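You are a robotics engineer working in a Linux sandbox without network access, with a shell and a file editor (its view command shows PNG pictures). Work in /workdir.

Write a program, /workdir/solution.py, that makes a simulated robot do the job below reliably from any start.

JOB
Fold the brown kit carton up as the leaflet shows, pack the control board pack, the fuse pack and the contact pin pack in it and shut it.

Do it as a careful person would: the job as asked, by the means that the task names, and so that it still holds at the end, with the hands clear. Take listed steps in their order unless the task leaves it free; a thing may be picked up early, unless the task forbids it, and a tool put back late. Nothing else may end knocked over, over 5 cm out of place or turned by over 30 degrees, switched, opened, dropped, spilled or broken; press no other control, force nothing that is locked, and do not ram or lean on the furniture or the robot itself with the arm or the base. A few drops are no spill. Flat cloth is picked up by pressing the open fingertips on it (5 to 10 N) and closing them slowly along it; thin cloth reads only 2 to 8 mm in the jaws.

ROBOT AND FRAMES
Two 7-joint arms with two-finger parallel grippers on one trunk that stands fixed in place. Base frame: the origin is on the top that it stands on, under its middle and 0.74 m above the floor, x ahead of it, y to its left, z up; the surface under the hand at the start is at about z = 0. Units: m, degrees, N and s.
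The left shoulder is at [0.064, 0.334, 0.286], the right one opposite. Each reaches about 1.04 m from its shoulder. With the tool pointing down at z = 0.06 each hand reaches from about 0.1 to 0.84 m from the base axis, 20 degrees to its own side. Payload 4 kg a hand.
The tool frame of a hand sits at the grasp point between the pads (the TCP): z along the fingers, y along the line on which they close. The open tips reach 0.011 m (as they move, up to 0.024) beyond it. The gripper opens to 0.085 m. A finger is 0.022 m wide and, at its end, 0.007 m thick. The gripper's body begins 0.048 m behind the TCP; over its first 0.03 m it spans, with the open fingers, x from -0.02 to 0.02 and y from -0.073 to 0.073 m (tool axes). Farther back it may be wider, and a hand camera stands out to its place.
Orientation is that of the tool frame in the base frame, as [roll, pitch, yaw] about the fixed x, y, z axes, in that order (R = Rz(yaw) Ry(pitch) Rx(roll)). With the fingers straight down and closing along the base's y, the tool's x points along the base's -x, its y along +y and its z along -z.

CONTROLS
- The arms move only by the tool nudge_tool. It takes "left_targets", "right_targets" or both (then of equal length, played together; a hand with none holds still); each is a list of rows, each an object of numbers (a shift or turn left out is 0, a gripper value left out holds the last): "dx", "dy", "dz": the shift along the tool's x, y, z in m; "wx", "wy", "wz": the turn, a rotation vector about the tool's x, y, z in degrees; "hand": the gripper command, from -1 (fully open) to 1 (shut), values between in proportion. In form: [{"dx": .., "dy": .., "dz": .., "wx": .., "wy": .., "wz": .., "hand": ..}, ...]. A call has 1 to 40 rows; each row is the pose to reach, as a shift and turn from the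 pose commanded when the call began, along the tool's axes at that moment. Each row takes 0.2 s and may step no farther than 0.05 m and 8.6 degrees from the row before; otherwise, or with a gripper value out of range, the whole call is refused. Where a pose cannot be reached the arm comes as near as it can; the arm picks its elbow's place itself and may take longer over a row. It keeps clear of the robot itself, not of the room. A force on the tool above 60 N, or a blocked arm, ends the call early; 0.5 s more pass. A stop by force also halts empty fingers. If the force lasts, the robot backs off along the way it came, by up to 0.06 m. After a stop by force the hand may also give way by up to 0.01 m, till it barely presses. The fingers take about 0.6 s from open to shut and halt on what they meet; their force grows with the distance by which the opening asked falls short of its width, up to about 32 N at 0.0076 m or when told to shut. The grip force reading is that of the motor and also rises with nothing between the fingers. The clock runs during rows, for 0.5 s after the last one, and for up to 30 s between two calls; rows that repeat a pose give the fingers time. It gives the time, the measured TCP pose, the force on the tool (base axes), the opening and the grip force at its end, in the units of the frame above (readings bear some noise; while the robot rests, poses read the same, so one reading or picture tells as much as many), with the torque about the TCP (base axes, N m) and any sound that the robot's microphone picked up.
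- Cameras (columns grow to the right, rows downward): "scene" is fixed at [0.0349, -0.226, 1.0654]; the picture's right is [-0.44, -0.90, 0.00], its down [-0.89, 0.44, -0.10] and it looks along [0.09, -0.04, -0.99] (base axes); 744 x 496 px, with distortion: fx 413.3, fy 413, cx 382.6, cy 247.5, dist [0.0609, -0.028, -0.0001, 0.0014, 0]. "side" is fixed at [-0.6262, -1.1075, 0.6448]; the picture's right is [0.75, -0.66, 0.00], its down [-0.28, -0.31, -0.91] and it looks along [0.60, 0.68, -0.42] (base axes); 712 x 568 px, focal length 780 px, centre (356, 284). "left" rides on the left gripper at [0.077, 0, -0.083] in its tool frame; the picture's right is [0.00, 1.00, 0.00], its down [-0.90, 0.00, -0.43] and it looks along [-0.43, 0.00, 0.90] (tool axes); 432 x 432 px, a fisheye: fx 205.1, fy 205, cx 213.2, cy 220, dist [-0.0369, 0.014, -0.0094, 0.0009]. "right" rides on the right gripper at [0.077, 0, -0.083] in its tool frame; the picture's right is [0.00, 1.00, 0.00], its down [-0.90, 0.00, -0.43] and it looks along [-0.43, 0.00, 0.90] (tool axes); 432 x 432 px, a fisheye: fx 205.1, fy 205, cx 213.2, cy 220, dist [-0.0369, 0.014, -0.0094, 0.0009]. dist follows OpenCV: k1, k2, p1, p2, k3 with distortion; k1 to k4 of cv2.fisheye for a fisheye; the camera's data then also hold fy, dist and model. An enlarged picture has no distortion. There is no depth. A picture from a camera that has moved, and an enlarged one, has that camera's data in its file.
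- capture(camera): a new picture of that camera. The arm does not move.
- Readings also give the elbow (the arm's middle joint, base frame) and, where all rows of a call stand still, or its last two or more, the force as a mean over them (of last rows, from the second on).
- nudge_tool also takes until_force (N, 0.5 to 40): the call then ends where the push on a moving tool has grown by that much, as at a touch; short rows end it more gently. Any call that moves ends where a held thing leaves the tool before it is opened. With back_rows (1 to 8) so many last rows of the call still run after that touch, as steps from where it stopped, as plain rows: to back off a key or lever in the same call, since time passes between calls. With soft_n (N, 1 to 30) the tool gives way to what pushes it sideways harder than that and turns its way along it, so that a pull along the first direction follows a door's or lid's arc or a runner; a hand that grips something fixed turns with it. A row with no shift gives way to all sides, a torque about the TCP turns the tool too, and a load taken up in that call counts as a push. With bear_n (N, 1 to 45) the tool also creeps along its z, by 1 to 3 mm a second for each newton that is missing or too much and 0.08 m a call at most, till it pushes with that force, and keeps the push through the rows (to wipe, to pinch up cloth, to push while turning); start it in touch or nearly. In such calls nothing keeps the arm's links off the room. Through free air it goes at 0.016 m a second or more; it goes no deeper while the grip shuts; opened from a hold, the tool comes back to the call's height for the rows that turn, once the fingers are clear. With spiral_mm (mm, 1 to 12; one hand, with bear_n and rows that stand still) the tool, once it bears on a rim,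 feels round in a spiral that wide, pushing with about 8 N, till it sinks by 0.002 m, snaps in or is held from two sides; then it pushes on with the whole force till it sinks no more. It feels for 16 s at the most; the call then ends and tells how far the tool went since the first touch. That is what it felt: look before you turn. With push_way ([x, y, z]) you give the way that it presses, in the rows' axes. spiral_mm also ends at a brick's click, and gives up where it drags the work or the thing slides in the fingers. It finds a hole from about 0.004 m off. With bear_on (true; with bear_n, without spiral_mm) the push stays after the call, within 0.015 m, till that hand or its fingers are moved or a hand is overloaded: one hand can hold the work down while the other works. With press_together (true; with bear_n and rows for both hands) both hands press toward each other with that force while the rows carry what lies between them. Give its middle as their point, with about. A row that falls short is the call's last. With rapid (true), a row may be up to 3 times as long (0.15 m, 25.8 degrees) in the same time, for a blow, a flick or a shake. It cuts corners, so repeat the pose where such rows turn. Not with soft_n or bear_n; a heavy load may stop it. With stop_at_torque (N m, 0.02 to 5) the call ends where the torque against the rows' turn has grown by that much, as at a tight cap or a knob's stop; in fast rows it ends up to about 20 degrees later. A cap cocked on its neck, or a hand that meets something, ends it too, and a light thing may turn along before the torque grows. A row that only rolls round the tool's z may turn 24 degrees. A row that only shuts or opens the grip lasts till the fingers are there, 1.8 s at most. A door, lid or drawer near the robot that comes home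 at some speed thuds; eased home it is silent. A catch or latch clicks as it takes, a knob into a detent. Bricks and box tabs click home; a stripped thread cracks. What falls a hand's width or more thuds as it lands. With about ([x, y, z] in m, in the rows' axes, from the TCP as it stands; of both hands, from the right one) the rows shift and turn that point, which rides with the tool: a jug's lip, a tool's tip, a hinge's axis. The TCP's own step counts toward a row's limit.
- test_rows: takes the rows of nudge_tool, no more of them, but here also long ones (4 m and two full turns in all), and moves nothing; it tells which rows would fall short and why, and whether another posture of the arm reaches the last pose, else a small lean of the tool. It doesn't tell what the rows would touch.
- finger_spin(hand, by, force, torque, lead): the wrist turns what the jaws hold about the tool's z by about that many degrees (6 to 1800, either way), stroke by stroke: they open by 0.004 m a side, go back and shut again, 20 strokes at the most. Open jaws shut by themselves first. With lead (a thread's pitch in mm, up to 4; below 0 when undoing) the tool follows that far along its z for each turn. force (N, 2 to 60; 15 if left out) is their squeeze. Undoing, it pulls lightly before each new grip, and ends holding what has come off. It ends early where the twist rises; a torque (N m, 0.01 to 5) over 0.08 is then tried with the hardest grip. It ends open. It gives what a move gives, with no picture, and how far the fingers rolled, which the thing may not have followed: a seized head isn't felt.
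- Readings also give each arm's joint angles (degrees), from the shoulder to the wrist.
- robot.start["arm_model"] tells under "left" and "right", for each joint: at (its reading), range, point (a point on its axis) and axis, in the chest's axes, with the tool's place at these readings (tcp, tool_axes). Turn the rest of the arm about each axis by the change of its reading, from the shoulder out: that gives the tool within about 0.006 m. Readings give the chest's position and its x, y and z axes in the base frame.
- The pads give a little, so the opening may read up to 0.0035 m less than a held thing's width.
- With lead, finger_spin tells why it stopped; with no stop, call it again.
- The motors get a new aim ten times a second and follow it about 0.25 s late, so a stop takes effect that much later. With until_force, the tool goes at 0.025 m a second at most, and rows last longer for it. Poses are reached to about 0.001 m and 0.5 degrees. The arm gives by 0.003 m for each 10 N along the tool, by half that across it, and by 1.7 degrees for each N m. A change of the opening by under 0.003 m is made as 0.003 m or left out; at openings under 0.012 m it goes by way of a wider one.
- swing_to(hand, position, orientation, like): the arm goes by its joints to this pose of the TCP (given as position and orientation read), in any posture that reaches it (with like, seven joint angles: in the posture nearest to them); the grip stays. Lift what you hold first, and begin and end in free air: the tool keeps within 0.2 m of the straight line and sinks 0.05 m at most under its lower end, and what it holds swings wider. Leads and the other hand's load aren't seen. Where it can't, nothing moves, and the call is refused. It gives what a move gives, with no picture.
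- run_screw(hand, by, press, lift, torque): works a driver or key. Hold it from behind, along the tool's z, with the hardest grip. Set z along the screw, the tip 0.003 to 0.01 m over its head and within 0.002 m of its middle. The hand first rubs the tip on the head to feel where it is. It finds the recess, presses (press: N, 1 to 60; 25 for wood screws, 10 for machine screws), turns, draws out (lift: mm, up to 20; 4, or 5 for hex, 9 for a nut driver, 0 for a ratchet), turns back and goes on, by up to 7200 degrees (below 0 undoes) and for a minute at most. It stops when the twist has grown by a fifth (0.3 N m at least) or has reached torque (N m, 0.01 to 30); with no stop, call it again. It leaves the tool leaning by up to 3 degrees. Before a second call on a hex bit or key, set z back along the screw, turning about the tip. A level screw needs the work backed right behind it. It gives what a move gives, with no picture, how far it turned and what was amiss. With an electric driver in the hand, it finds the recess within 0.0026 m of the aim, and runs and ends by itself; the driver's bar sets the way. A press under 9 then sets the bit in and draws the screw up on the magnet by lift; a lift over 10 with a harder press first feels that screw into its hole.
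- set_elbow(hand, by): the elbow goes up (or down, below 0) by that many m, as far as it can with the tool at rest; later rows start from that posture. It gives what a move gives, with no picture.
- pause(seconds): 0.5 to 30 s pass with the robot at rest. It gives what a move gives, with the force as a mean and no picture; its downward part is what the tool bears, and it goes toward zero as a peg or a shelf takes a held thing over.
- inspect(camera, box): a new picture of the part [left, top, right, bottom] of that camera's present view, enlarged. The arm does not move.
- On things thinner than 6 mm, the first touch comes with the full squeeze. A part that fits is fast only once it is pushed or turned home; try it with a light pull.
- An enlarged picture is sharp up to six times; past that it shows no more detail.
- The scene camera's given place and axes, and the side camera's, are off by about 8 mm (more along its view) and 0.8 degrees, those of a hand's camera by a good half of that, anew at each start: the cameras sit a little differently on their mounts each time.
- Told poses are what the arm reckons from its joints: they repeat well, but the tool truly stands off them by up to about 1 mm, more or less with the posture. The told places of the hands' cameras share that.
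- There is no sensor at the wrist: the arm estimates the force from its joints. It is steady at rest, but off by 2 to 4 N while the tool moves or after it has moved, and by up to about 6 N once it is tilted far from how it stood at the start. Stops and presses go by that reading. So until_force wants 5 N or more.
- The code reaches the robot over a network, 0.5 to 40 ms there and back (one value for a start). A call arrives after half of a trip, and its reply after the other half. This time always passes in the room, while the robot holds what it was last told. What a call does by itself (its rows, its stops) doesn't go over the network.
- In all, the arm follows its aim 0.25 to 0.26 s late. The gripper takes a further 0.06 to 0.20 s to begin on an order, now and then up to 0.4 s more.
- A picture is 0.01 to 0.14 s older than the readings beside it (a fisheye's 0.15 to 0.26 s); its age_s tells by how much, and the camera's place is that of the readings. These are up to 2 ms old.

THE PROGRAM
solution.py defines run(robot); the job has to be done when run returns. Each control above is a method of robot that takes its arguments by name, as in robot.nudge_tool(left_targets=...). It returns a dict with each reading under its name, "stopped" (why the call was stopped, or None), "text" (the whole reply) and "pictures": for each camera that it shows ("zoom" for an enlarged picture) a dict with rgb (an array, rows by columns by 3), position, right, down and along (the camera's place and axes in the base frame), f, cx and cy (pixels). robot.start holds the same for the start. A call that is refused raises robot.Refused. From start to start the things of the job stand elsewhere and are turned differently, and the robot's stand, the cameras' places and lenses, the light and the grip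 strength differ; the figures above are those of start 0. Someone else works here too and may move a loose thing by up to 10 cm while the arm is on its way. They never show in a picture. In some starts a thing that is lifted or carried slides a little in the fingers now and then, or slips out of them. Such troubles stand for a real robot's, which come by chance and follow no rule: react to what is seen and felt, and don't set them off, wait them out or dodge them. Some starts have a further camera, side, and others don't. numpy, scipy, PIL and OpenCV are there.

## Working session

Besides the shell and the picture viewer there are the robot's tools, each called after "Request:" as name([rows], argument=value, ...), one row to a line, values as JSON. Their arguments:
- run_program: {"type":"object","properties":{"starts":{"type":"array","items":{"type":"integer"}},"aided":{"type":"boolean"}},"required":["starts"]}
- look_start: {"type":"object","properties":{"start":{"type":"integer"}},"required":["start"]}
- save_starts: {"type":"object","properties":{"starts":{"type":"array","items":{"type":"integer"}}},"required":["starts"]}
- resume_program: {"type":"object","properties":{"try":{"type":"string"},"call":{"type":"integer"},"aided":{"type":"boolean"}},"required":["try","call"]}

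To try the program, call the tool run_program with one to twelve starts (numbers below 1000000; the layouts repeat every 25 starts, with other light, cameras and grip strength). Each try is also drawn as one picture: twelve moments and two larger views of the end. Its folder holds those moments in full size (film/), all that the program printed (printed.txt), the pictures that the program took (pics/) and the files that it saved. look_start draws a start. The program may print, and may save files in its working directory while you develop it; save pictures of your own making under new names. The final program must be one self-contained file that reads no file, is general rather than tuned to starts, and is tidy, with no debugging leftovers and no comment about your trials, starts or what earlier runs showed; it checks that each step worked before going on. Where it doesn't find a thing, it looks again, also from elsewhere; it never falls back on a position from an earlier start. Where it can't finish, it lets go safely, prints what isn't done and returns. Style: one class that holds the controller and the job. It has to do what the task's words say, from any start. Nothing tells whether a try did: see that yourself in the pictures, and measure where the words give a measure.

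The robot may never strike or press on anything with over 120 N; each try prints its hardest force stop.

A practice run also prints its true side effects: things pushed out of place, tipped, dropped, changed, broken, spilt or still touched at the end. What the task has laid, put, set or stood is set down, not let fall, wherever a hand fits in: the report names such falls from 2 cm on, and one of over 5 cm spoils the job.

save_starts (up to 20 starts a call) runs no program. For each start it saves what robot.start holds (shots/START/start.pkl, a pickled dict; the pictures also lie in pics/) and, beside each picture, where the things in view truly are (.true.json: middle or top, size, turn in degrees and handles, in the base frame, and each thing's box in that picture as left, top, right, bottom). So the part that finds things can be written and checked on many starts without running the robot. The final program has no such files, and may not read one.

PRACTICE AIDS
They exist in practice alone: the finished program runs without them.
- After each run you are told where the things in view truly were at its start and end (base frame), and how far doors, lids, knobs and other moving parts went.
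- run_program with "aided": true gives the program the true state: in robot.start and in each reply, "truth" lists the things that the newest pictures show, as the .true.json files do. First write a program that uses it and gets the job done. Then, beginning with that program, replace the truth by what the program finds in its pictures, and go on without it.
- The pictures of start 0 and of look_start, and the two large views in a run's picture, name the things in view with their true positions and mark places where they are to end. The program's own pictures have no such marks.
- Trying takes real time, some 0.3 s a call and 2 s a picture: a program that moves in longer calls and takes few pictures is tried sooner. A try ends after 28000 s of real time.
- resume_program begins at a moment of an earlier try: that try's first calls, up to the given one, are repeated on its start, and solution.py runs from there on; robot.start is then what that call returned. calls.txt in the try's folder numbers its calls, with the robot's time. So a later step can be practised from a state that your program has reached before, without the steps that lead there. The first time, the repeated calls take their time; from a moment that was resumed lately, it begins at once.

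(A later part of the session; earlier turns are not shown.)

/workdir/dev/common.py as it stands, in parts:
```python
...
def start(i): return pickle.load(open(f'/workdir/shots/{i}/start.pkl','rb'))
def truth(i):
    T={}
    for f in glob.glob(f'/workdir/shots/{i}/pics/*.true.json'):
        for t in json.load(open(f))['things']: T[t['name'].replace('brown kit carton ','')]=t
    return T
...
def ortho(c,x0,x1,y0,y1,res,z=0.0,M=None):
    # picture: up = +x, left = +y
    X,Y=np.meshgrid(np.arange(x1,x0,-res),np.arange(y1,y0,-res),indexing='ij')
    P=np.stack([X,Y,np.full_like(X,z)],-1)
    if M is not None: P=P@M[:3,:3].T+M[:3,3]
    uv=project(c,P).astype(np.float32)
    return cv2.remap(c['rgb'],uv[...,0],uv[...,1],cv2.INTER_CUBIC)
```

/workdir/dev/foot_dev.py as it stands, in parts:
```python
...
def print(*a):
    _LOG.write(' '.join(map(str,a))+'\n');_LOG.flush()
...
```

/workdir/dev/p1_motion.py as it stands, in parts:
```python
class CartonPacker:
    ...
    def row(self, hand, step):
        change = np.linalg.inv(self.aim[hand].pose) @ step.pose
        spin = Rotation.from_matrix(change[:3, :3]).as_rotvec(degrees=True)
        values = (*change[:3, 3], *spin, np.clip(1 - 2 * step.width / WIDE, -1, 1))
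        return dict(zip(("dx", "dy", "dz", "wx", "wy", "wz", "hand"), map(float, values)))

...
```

View /workdir/dev/s1.png

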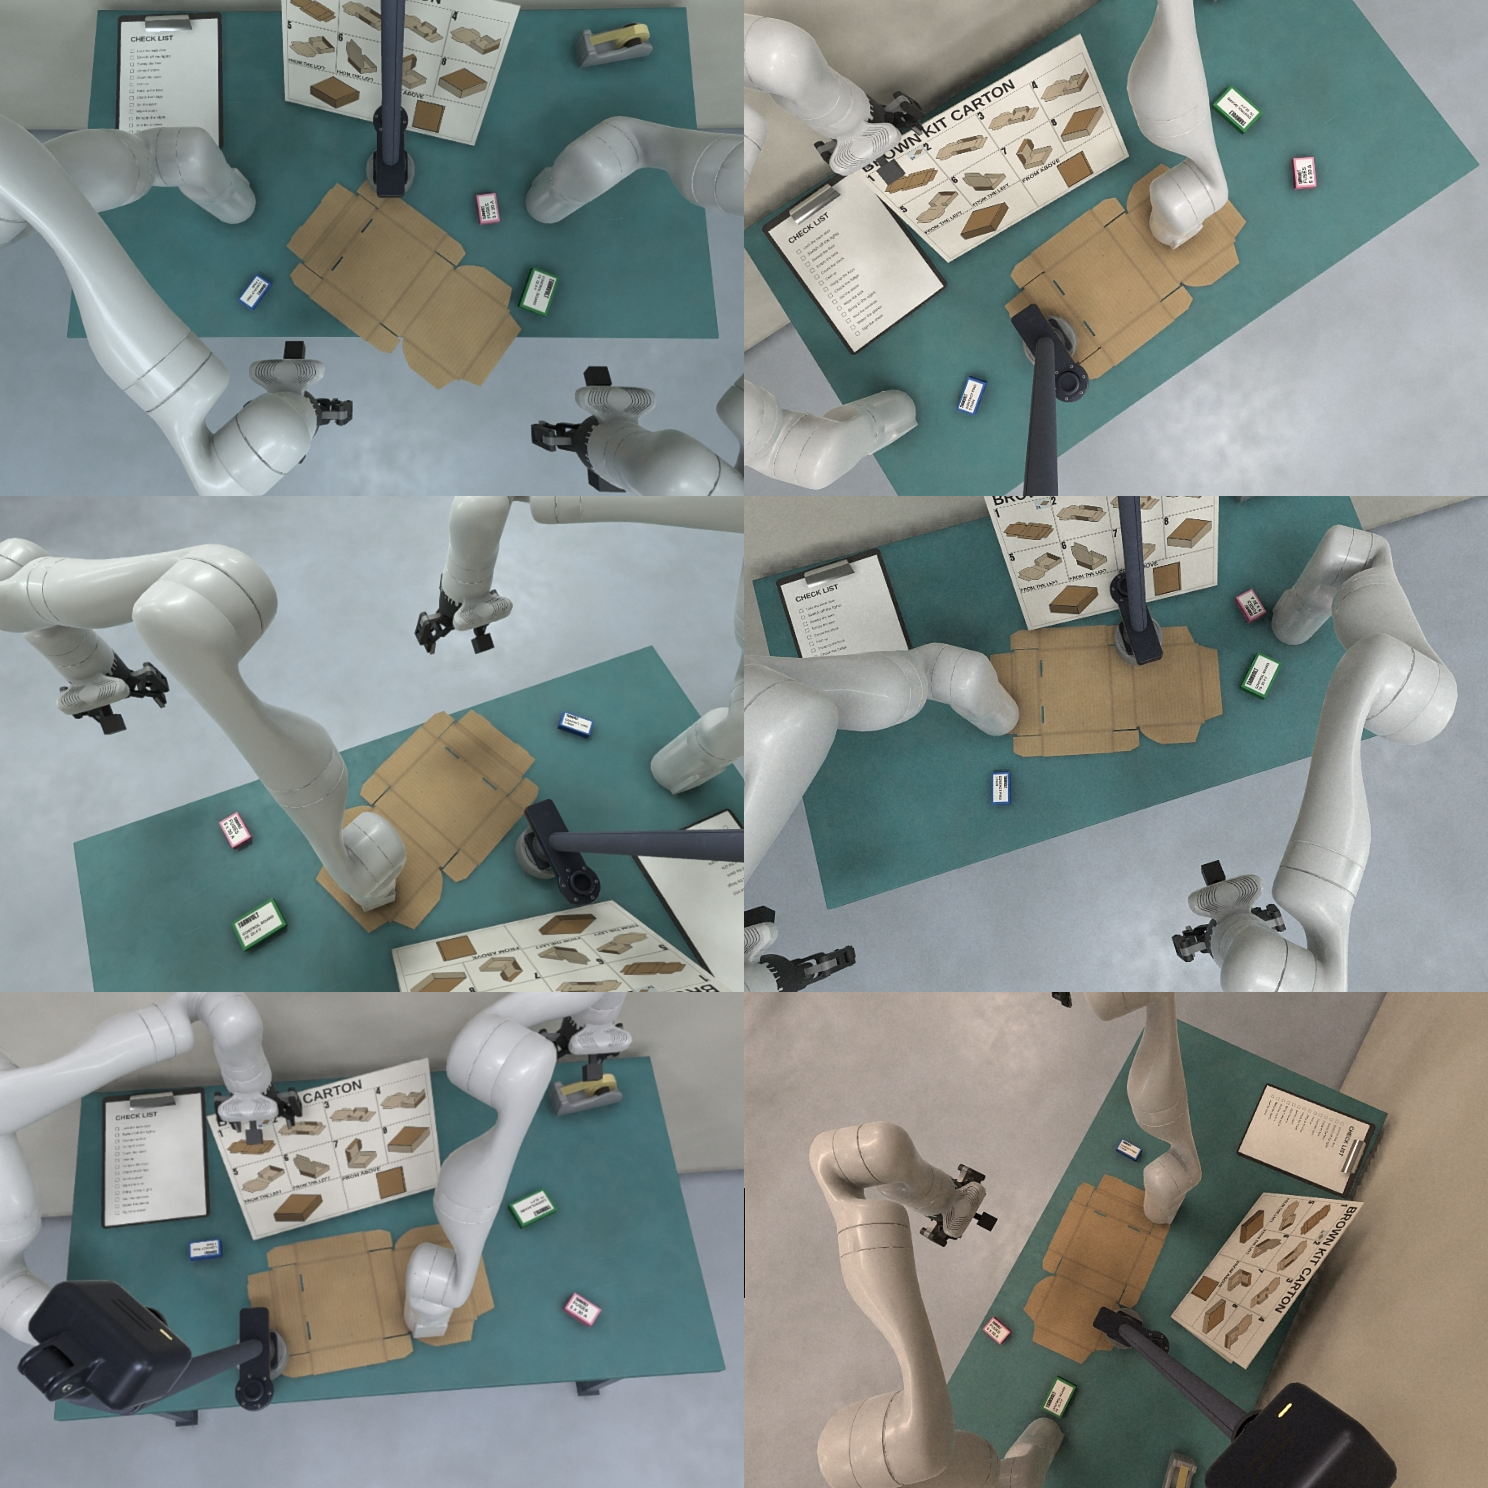

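```bash
cd /workdir/dev; cat > col.py <<'E'
from common import *
import os
np.set_printoptions(precision=2,suppress=True,linewidth=200)
from scipy.cluster.vq import kmeans2
for i in sorted(map(int,os.listdir('../shots'))):
    s=start(i); out=[]
    for cam in ('scene','left','right'):
        im=cv2.GaussianBlur(s['pictures'][cam]['rgb'],(0,0),1.5).astype(float)+1
        a=np.log(im[...,0]/im[...,1]); b=np.log(im[...,2]/im[...,1]); v=im[...,1]
        w=v>np.percentile(v,90); wa,wb=np.median(a[w]),np.median(b[w])
        t=(a-wa<-0.15)&(v>35); c=(b-wb<-0.25)&(a-wa>0.12)&(v>35)
        f=lambda m:'%5.2f %5.2f %3d'%(np.median(a[m]),np.median(b[m]),np.median(v[m])) if m.sum()>200 else ' '*15
        out.append('%5.2f %5.2f|%s|%s'%(wa,wb,f(t),f(c)))
    if i%2 or i in (0,10,50,100): print('%3d'%i,' || '.join(out))
E
python3 col.py
```

```text
  0  0.02 -0.04|-0.36 -0.04 116| 0.18 -0.33 143 ||  0.01 -0.06|-0.36 -0.01  97| 0.21 -0.34  95 ||  0.11 -0.13|-0.24 -0.09 132| 0.30 -0.40 122
  1 -0.03 -0.03|-0.43 -0.03  97| 0.14 -0.33 119 || -0.01 -0.02|-0.37 -0.05 114| 0.19 -0.35 139 || -0.06  0.01|-0.45 -0.02 106| 0.14 -0.32 119
  3 -0.01  0.00|-0.39  0.02 100| 0.16 -0.28 111 || -0.08  0.01|-0.45 -0.02 127| 0.11 -0.30 147 ||  0.00  0.00|-0.34 -0.04 187| 0.19 -0.32 204
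  5 -0.02  0.00|-0.43  0.02  98| 0.14 -0.28 117 || -0.03  0.03|-0.37  0.01 130| 0.17 -0.29 136 || -0.03  0.02|-0.41  0.00 121| 0.17 -0.30 136
  7 -0.05  0.01|-0.46  0.02  97| 0.12 -0.28 116 || -0.04  0.01|-0.40 -0.02 116| 0.16 -0.32 147 || -0.04  0.02|-0.42 -0.01 117| 0.16 -0.31 140
  9 -0.07  0.04|-0.48  0.06 112| 0.09 -0.23 135 || -0.08  0.07|-0.45  0.05 143| 0.11 -0.24 157 || -0.06  0.06|-0.44  0.04 139| 0.13 -0.24 164
 10  0.02 -0.05|-0.37 -0.02 126| 0.18 -0.31 138 ||  0.01 -0.08|-0.33 -0.05 131| 0.17 -0.35 143 ||  0.03 -0.13|-0.34 -0.07 148|               
 11 -0.02  0.01|-0.40  0.03 101| 0.15 -0.27 116 ||  0.01 -0.04|-0.35 -0.01 114| 0.16 -0.30 145 || -0.01  0.04|-0.34  0.01 119| 0.21 -0.29 118
 13 -0.07  0.04|-0.45  0.05 124| 0.09 -0.24 136 || -0.01 -0.03|-0.41  0.02 112| 0.14 -0.29 120 || -0.02 -0.01|-0.41  0.05 146| 0.18 -0.31 134
 15 -0.03  0.01|-0.40  0.02 110| 0.14 -0.28 120 || -0.06  0.05|-0.43  0.03 109| 0.21 -0.72  90 || -0.03  0.03|-0.39  0.00 143| 0.17 -0.30 151
 17 -0.01 -0.01|-0.41  0.01 103| 0.16 -0.29 120 || -0.04  0.04|-0.41  0.01 137| 0.16 -0.28 144 || -0.03 -0.03|-0.40 -0.06 107| 0.23 -0.75  95
 19 -0.04 -0.01|-0.46  0.02 114| 0.12 -0.28 128 || -0.01 -0.05|-0.41  0.00 120| 0.13 -0.31 118 || -0.02 -0.03|-0.42  0.04 136|               
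 21  0.11 -0.10|-0.25 -0.10  84| 0.29 -0.40 102 ||  0.02 -0.02|-0.32 -0.06 119| 0.23 -0.36 126 ||  0.01 -0.03|-0.35 -0.06 118| 0.22 -0.35 139
 23 -0.03 -0.01|-0.38  0.00 115| 0.14 -0.30 125 || -0.03  0.03|-0.39  0.01 121| 0.17 -0.34 104 || -0.03  0.03|-0.39  0.01 109| 0.17 -0.30 118
 25  0.00 -0.01|-0.41  0.03  98| 0.17 -0.27 123 ||  0.06 -0.04|-0.33  0.02 107| 0.25 -0.31 115 || -0.09  0.09|-0.44  0.08 115| 0.10 -0.21 124
 27 -0.02 -0.03|-0.39 -0.03  99| 0.16 -0.33 112 ||  0.01 -0.09|-0.38 -0.05 101| 0.16 -0.35 122 ||  0.03 -0.09|-0.35 -0.06 119| 0.20 -0.36 120
 29 -0.04  0.03|-0.41  0.04 129| 0.13 -0.25 147 || -0.01 -0.03|-0.39  0.02 128| 0.18 -0.31 122 || -0.02 -0.01|-0.42  0.05 137| 0.18 -0.31 129
 31 -0.11  0.07|-0.49  0.09  95| 0.07 -0.21 105 || -0.02 -0.01|-0.41  0.05 107| 0.14 -0.27 108 || -0.03  0.05|-0.38  0.03 114| 0.18 -0.27 117
 50 -0.01 -0.02|-0.41  0.01 116| 0.15 -0.29 139 ||  0.02 -0.06|-0.35 -0.03 115| 0.18 -0.32 128 || -0.04 -0.02|-0.41  0.03 145| 0.15 -0.31 138
 51  0.00  0.00|-0.39  0.01 125| 0.16 -0.28 144 || -0.05  0.03|-0.43  0.00 101| 0.15 -0.28 123 || -0.02  0.02|-0.39  0.01 134| 0.16 -0.27 152
 75 -0.04  0.02|-0.42  0.03 102| 0.14 -0.27 127 ||  0.00 -0.05|-0.35 -0.01 108| 0.19 -0.32 114 || -0.04  0.02|-0.38 -0.01 120| 0.16 -0.30 127
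100 -0.06  0.05|-0.39  0.03  89| 0.14 -0.27 100 ||  0.02 -0.06|-0.36 -0.01 100| 0.19 -0.32 114 ||  0.01 -0.06|-0.38  0.00  94| 0.21 -0.33  80
101 -0.03  0.04|-0.40  0.09 110| 0.13 -0.21 112 || -0.06  0.09|-0.42  0.07 131| 0.13 -0.21 152 || -0.05  0.13|-0.42  0.12 136| 0.14 -0.16 151
125  0.00  0.01|-0.36  0.03 115| 0.16 -0.25 141 || -0.03  0.01|-0.41  0.07  89| 0.16 -0.26  92 || -0.06  0.09|-0.41  0.06 128| 0.13 -0.22 151
```

```bash
cd /workdir/dev; cat > col.py <<'E'
from common import *
np.set_printoptions(precision=2,suppress=True,linewidth=200)
tiles=[]
for i in (0,9,21,31):
    s=start(i);T=truth(i); c=s['pictures']['scene']; row=[]
    for n in ('fuse pack','control board pack','contact pin pack'):
        p=np.array(T[n]['centre']); im=ortho(c,p[0]-.07,p[0]+.07,p[1]-.07,p[1]+.07,0.001,p[2])[:140,:140]; row.append(im)
        f=im.astype(float)+4; a=np.log(f[...,0]/f[...,1]); b=np.log(f[...,2]/f[...,1])
        k={'fuse pack':a+b,'control board pack':-a-2*b,'contact pin pack':b}[n]
        for q in (99,95,90):
            m=(k>np.percentile(k,q-1))&(k<np.percentile(k,q+.9)); print(i,n[:9],q,'%.2f %.2f %d'%(a[m].mean(),b[m].mean(),f[...,1][m].mean()),end=' | ')
        print()
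    tiles.append(np.hstack(row))
A=np.hstack([np.vstack(tiles[:2]),np.vstack(tiles[2:])]); cv2.imwrite('s1.png',cv2.resize(A,None,fx=1.6,fy=1.6)[:,:,::-1])
print(start(0)['pictures']['left'].keys()); print(truth(8)['leaflet'],truth(8)['clipboard'])
E
python3 col.py; ls ../runs/062_start30/pics | grep -v 'scene\|zoom' | grep png
```

```text
0 fuse pack 99 0.36 0.09 107 | 0 fuse pack 95 0.19 0.03 154 | 0 fuse pack 90 0.06 -0.03 169 | 
0 control b 99 -0.87 -0.54 69 | 0 control b 95 -0.47 -0.33 123 | 0 control b 90 -0.37 -0.21 126 | 
0 contact p 99 -0.42 0.35 74 | 0 contact p 95 -0.28 0.16 105 | 0 contact p 90 -0.21 0.03 142 | 
9 fuse pack 99 0.35 0.22 92 | 9 fuse pack 95 0.13 0.13 123 | 9 fuse pack 90 -0.01 0.07 148 | 
9 control b 99 -1.14 -0.40 68 | 9 control b 95 -0.64 -0.25 118 | 9 control b 90 -0.54 -0.13 119 | 
9 contact p 99 -0.54 0.46 76 | 9 contact p 95 -0.43 0.27 92 | 9 contact p 90 -0.36 0.11 110 | 
21 fuse pack 99 0.54 0.03 69 | 21 fuse pack 95 0.29 -0.03 136 | 21 fuse pack 90 0.14 -0.07 142 | 
21 control b 99 -0.60 -0.60 49 | 21 control b 95 -0.36 -0.44 87 | 21 control b 90 -0.26 -0.29 84 | 
21 contact p 99 -0.36 0.36 48 | 21 contact p 95 -0.17 0.11 87 | 21 contact p 90 -0.11 -0.00 122 | 
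31 fuse pack 99 0.22 0.22 90 | 31 fuse pack 95 0.07 0.14 142 | 31 fuse pack 90 -0.09 0.07 168 | 
31 control b 99 -1.13 -0.34 60 | 31 control b 95 -0.68 -0.24 107 | 31 control b 90 -0.54 -0.08 102 | 
31 contact p 99 -1.14 0.68 34 | 31 contact p 95 -0.53 0.35 76 | 31 contact p 90 -0.37 0.17 105 | 
dict_keys(['position', 'right', 'down', 'along', 'f', 'cx', 'cy', 'fy', 'dist', 'model', 'age_s', 'rgb'])
{'name': 'leaflet', 'centre': [0.386, -0.165, 0.133], 'size': [0.42, 0.193, 0.265], 'yaw': -77.0, 'tilt': 0, 'foot_top_z': [0.0, 0.265], 'box': [2, 115, 346, 345]} {'name': 'clipboard', 'centre': [0.46, 0.23, 0.009], 'size': [0.228, 0.32, 0.018], 'yaw': -87.0, 'tilt': 0, 'foot_top_z': [0.0, 0.018], 'box': [297, 131, 389, 276]}
000_left.png
000_right.png
000_side.png
005_left.png
020_left.png
380_left.png
396_left.png
410_right.png
448_side.png
```

View /workdir/dev/s1.png

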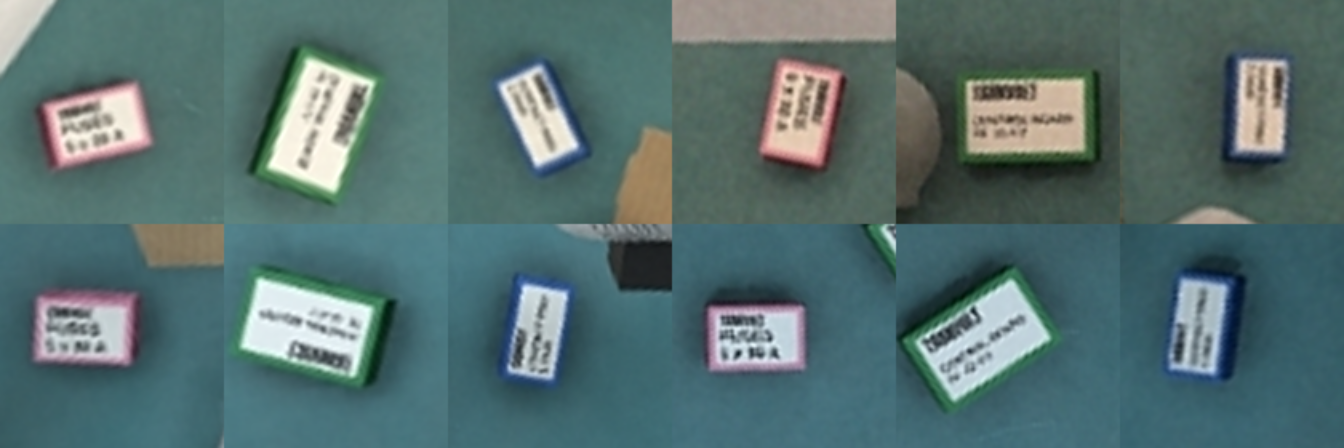

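```bash
cd /workdir/dev; python3 - <<'E'
import cv2,numpy as np
F=['005_left','380_left','410_right']
cv2.imwrite('s1.png',np.hstack([cv2.imread('../runs/062_start30/pics/%s.png'%f) for f in F]))
E
cat fake.py why.py maps.py
```

```text
# offline stand-in: kinematics only, for checking the planner
import sys,os; sys.path.insert(0,'/workdir/dev'); os.chdir('/tmp')
from common import *
src=open('/workdir/solution.py').read(); G={}; exec(compile(src,'solution.py','exec'),G); globals().update({k:v for k,v in G.items() if k not in('print','project','run')})
import builtins; G['print']=builtins.print
class Fake:
    class Refused(Exception): pass
    def __init__(s,i):
        s.start=start(i); s.T=truth(i); s.start['truth']=s.tr(); s.k=CartonPacker(s); s.q={h:s.k.joints(h) for h in HANDS}; s.cmd={h:s.k.aim[h].pose for h in HANDS}; s.w={h:.085 for h in HANDS}; s.t=0
    def tr(s): return [dict(t) for t in s.T.values()]
    def reply(s,text=''):
        r=dict(stopped=None,text=text,time=s.t,truth=s.tr(),pictures=s.start['pictures'])
        for h in HANDS:
            T=s.cmd[h].copy(); low=tip_of(Step(T,s.w[h]))[2]+tip_corner(T[:3,:3],-UP)[2]
            if low<-0.004: T[2,3]+=0.003-low
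            r.update({h+'_position':T[:3,3].tolist(),h+'_orientation':Rotation.from_matrix(T[:3,:3]).as_euler('xyz',degrees=True).tolist(),h+'_force':[0,0,0],h+'_grip_width':s.w[h],h+'_joint angles':np.degrees(s.q[h]).round(1).tolist()})
        return r
    def nudge_tool(s,**a):
        text=''
        for h in HANDS:
            C=s.cmd[h]
            for r in a.get(h+'_targets',[]):
                T=C@frame(Rotation.from_rotvec([r['wx'],r['wy'],r['wz']],degrees=True).as_matrix(),[r['dx'],r['dy'],r['dz']])
                q,m=s.k.inverse(h,s.q[h][None],T[None],4); s.q[h]=q[0]; s.cmd[h]=T; s.w[h]=(1-r['hand'])/2*WIDE
                if m[0]>0.003: text='out of reach'; break
        s.t+=0.5+0.2*max(len(a.get(h+'_targets',[])) for h in HANDS)
        return s.reply(text)
    def swing_to(s,hand,position,orientation,like):
        s.t+=0.7+np.abs(np.radians(like)-s.q[hand]).max(); s.q[hand]=np.radians(like); s.cmd[hand]=s.k.forward(hand,s.q[hand])[0]; return s.reply()
    def capture(s,**a): return s.reply()
    inspect=pause=capture
class FakeDev(G['Dev']):
    def lag(s,h):
        f=sys._getframe(1); n=f.f_code.co_name; L=f.f_locals
        return L['depth']*UP*.9 if n=='pin' else L['wanted']*L['out'] if n=='lift' else .003*UP if n=='drag' else np.zeros(3)
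    def measured(s,h):
        m=super().measured(h); f=sys._getframe(1)
        return Step(m.pose,m.width+.007) if f.f_code.co_name=='carry' else m
    def note(s,r): s.state=r; s.sounds.append('click'); return r
    def zoom(s,*a): pass
    def track_pack(s,*a): pass
G['Dev']=FakeDev
if __name__=='__main__':
    G['run'](Fake(int(sys.argv[1])))
from fake import *
def setup(i,xy=None,yaw=None,angles=None):
    d=G['Dev'](Fake(i)); d.peek(say=False); d.true_room()
    if yaw is not None: d.carton[:3,:3]=turn(UP,yaw-d.yaw)@d.carton[:3,:3]
    if xy is not None: d.carton[:2,3]=xy
    d.angles=dict(angles or {}); d.update_obstacles(); return d
def why(d,moves,n=12):
    for m in moves[:n]:
        st=[m.steps[int(round(k))] for k in np.linspace(0,len(m.steps)-1,min(12,len(m.steps)))]
        P=np.array([s.pose for s in st]); q=d.first_guesses(m.hand,P[:1])[0]; tr=[];ms=[]
        for k in range(len(st)):
            q,miss=d.inverse(m.hand,q,np.repeat(P[k:k+1],len(q),0),5 if k else 18); tr.append(q); a=d.arms[m.hand]
            ms.append((miss<0.002)&(np.minimum(q-a['low'],a['high']-q).min(1)>np.radians(3)))
        ok=np.all(ms,0); tr=np.array(tr).transpose(1,0,2)
        if not ok.any(): print(m.hand,round(m.cost,2),'IK',np.sum(ms,1)); continue
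        b=d.balls(m.hand,tr[ok],np.array([s.width for s in st])); f=d.clearance(b,0.012); k=f.min(1).argmax(); j=f[k].argmin(); B=b[k,j]
        card=np.minimum(d.card.query(B)[0],B[:,2])-RADII+0.012; card[FINGER_BALLS]=1
        mo=(np.linalg.norm(B[:,None]-d.mounts[:,:3],axis=2)-d.mounts[:,3]).min(1)-RADII; mo[len(HAND_BALLS)]=1; fx=d.fixed.query(B)[0]-RADII
        print(m.hand,round(m.cost,2),'free %.0f'%(f[k,j]*1e3),'step',j,'card %.0f b%d mount %.0f b%d fixed %.0f'%(card.min()*1e3,card.argmin(),mo.min()*1e3,mo.argmin(),fx.min()*1e3))
TRAY={'far side':60,'near side':60,**{e+' '+k+' ear':90 for e in('far','near') for k in('front','back')}}
import sys,time; sys.path.insert(0,'/workdir/dev')
from why import *
d=setup(5); d.room=[]; d.packs={}
foot=float(sys.argv[1]); which=sys.argv[2].split(',')
if foot<1: d.room=[fill(np.array([(foot,-.12,0),(foot,.36,0),(foot+.135,.36,.265),(foot+.135,-.12,.265)]),0.015)]
XS=eval(sys.argv[3]); YS=eval(sys.argv[4])
ang={}
for name,work,_,after in d.folds()+[('shut%d'%(u*1000),lambda n,u=u:d.shut_work(u),None,{}) for u in (0,0.04)]:
    if name in which or which==['all']:
        t=time.time(); print(name,'   y=',YS)
        for x in XS:
            row=[]
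            for y in YS:
                d.carton=d.station(x,y); d.angles=dict(ang); c,p,q=d.pair(work(name)); row.append('   .  ' if p is None else '%5.1f%s'%(c,p.move.hand[0]))
            print('  %.2f'%x,''.join(row),flush=True)
        print('  %.1fs each'%((time.time()-t)/len(XS)/len(YS)),flush=True)
    ang.update(after)
```

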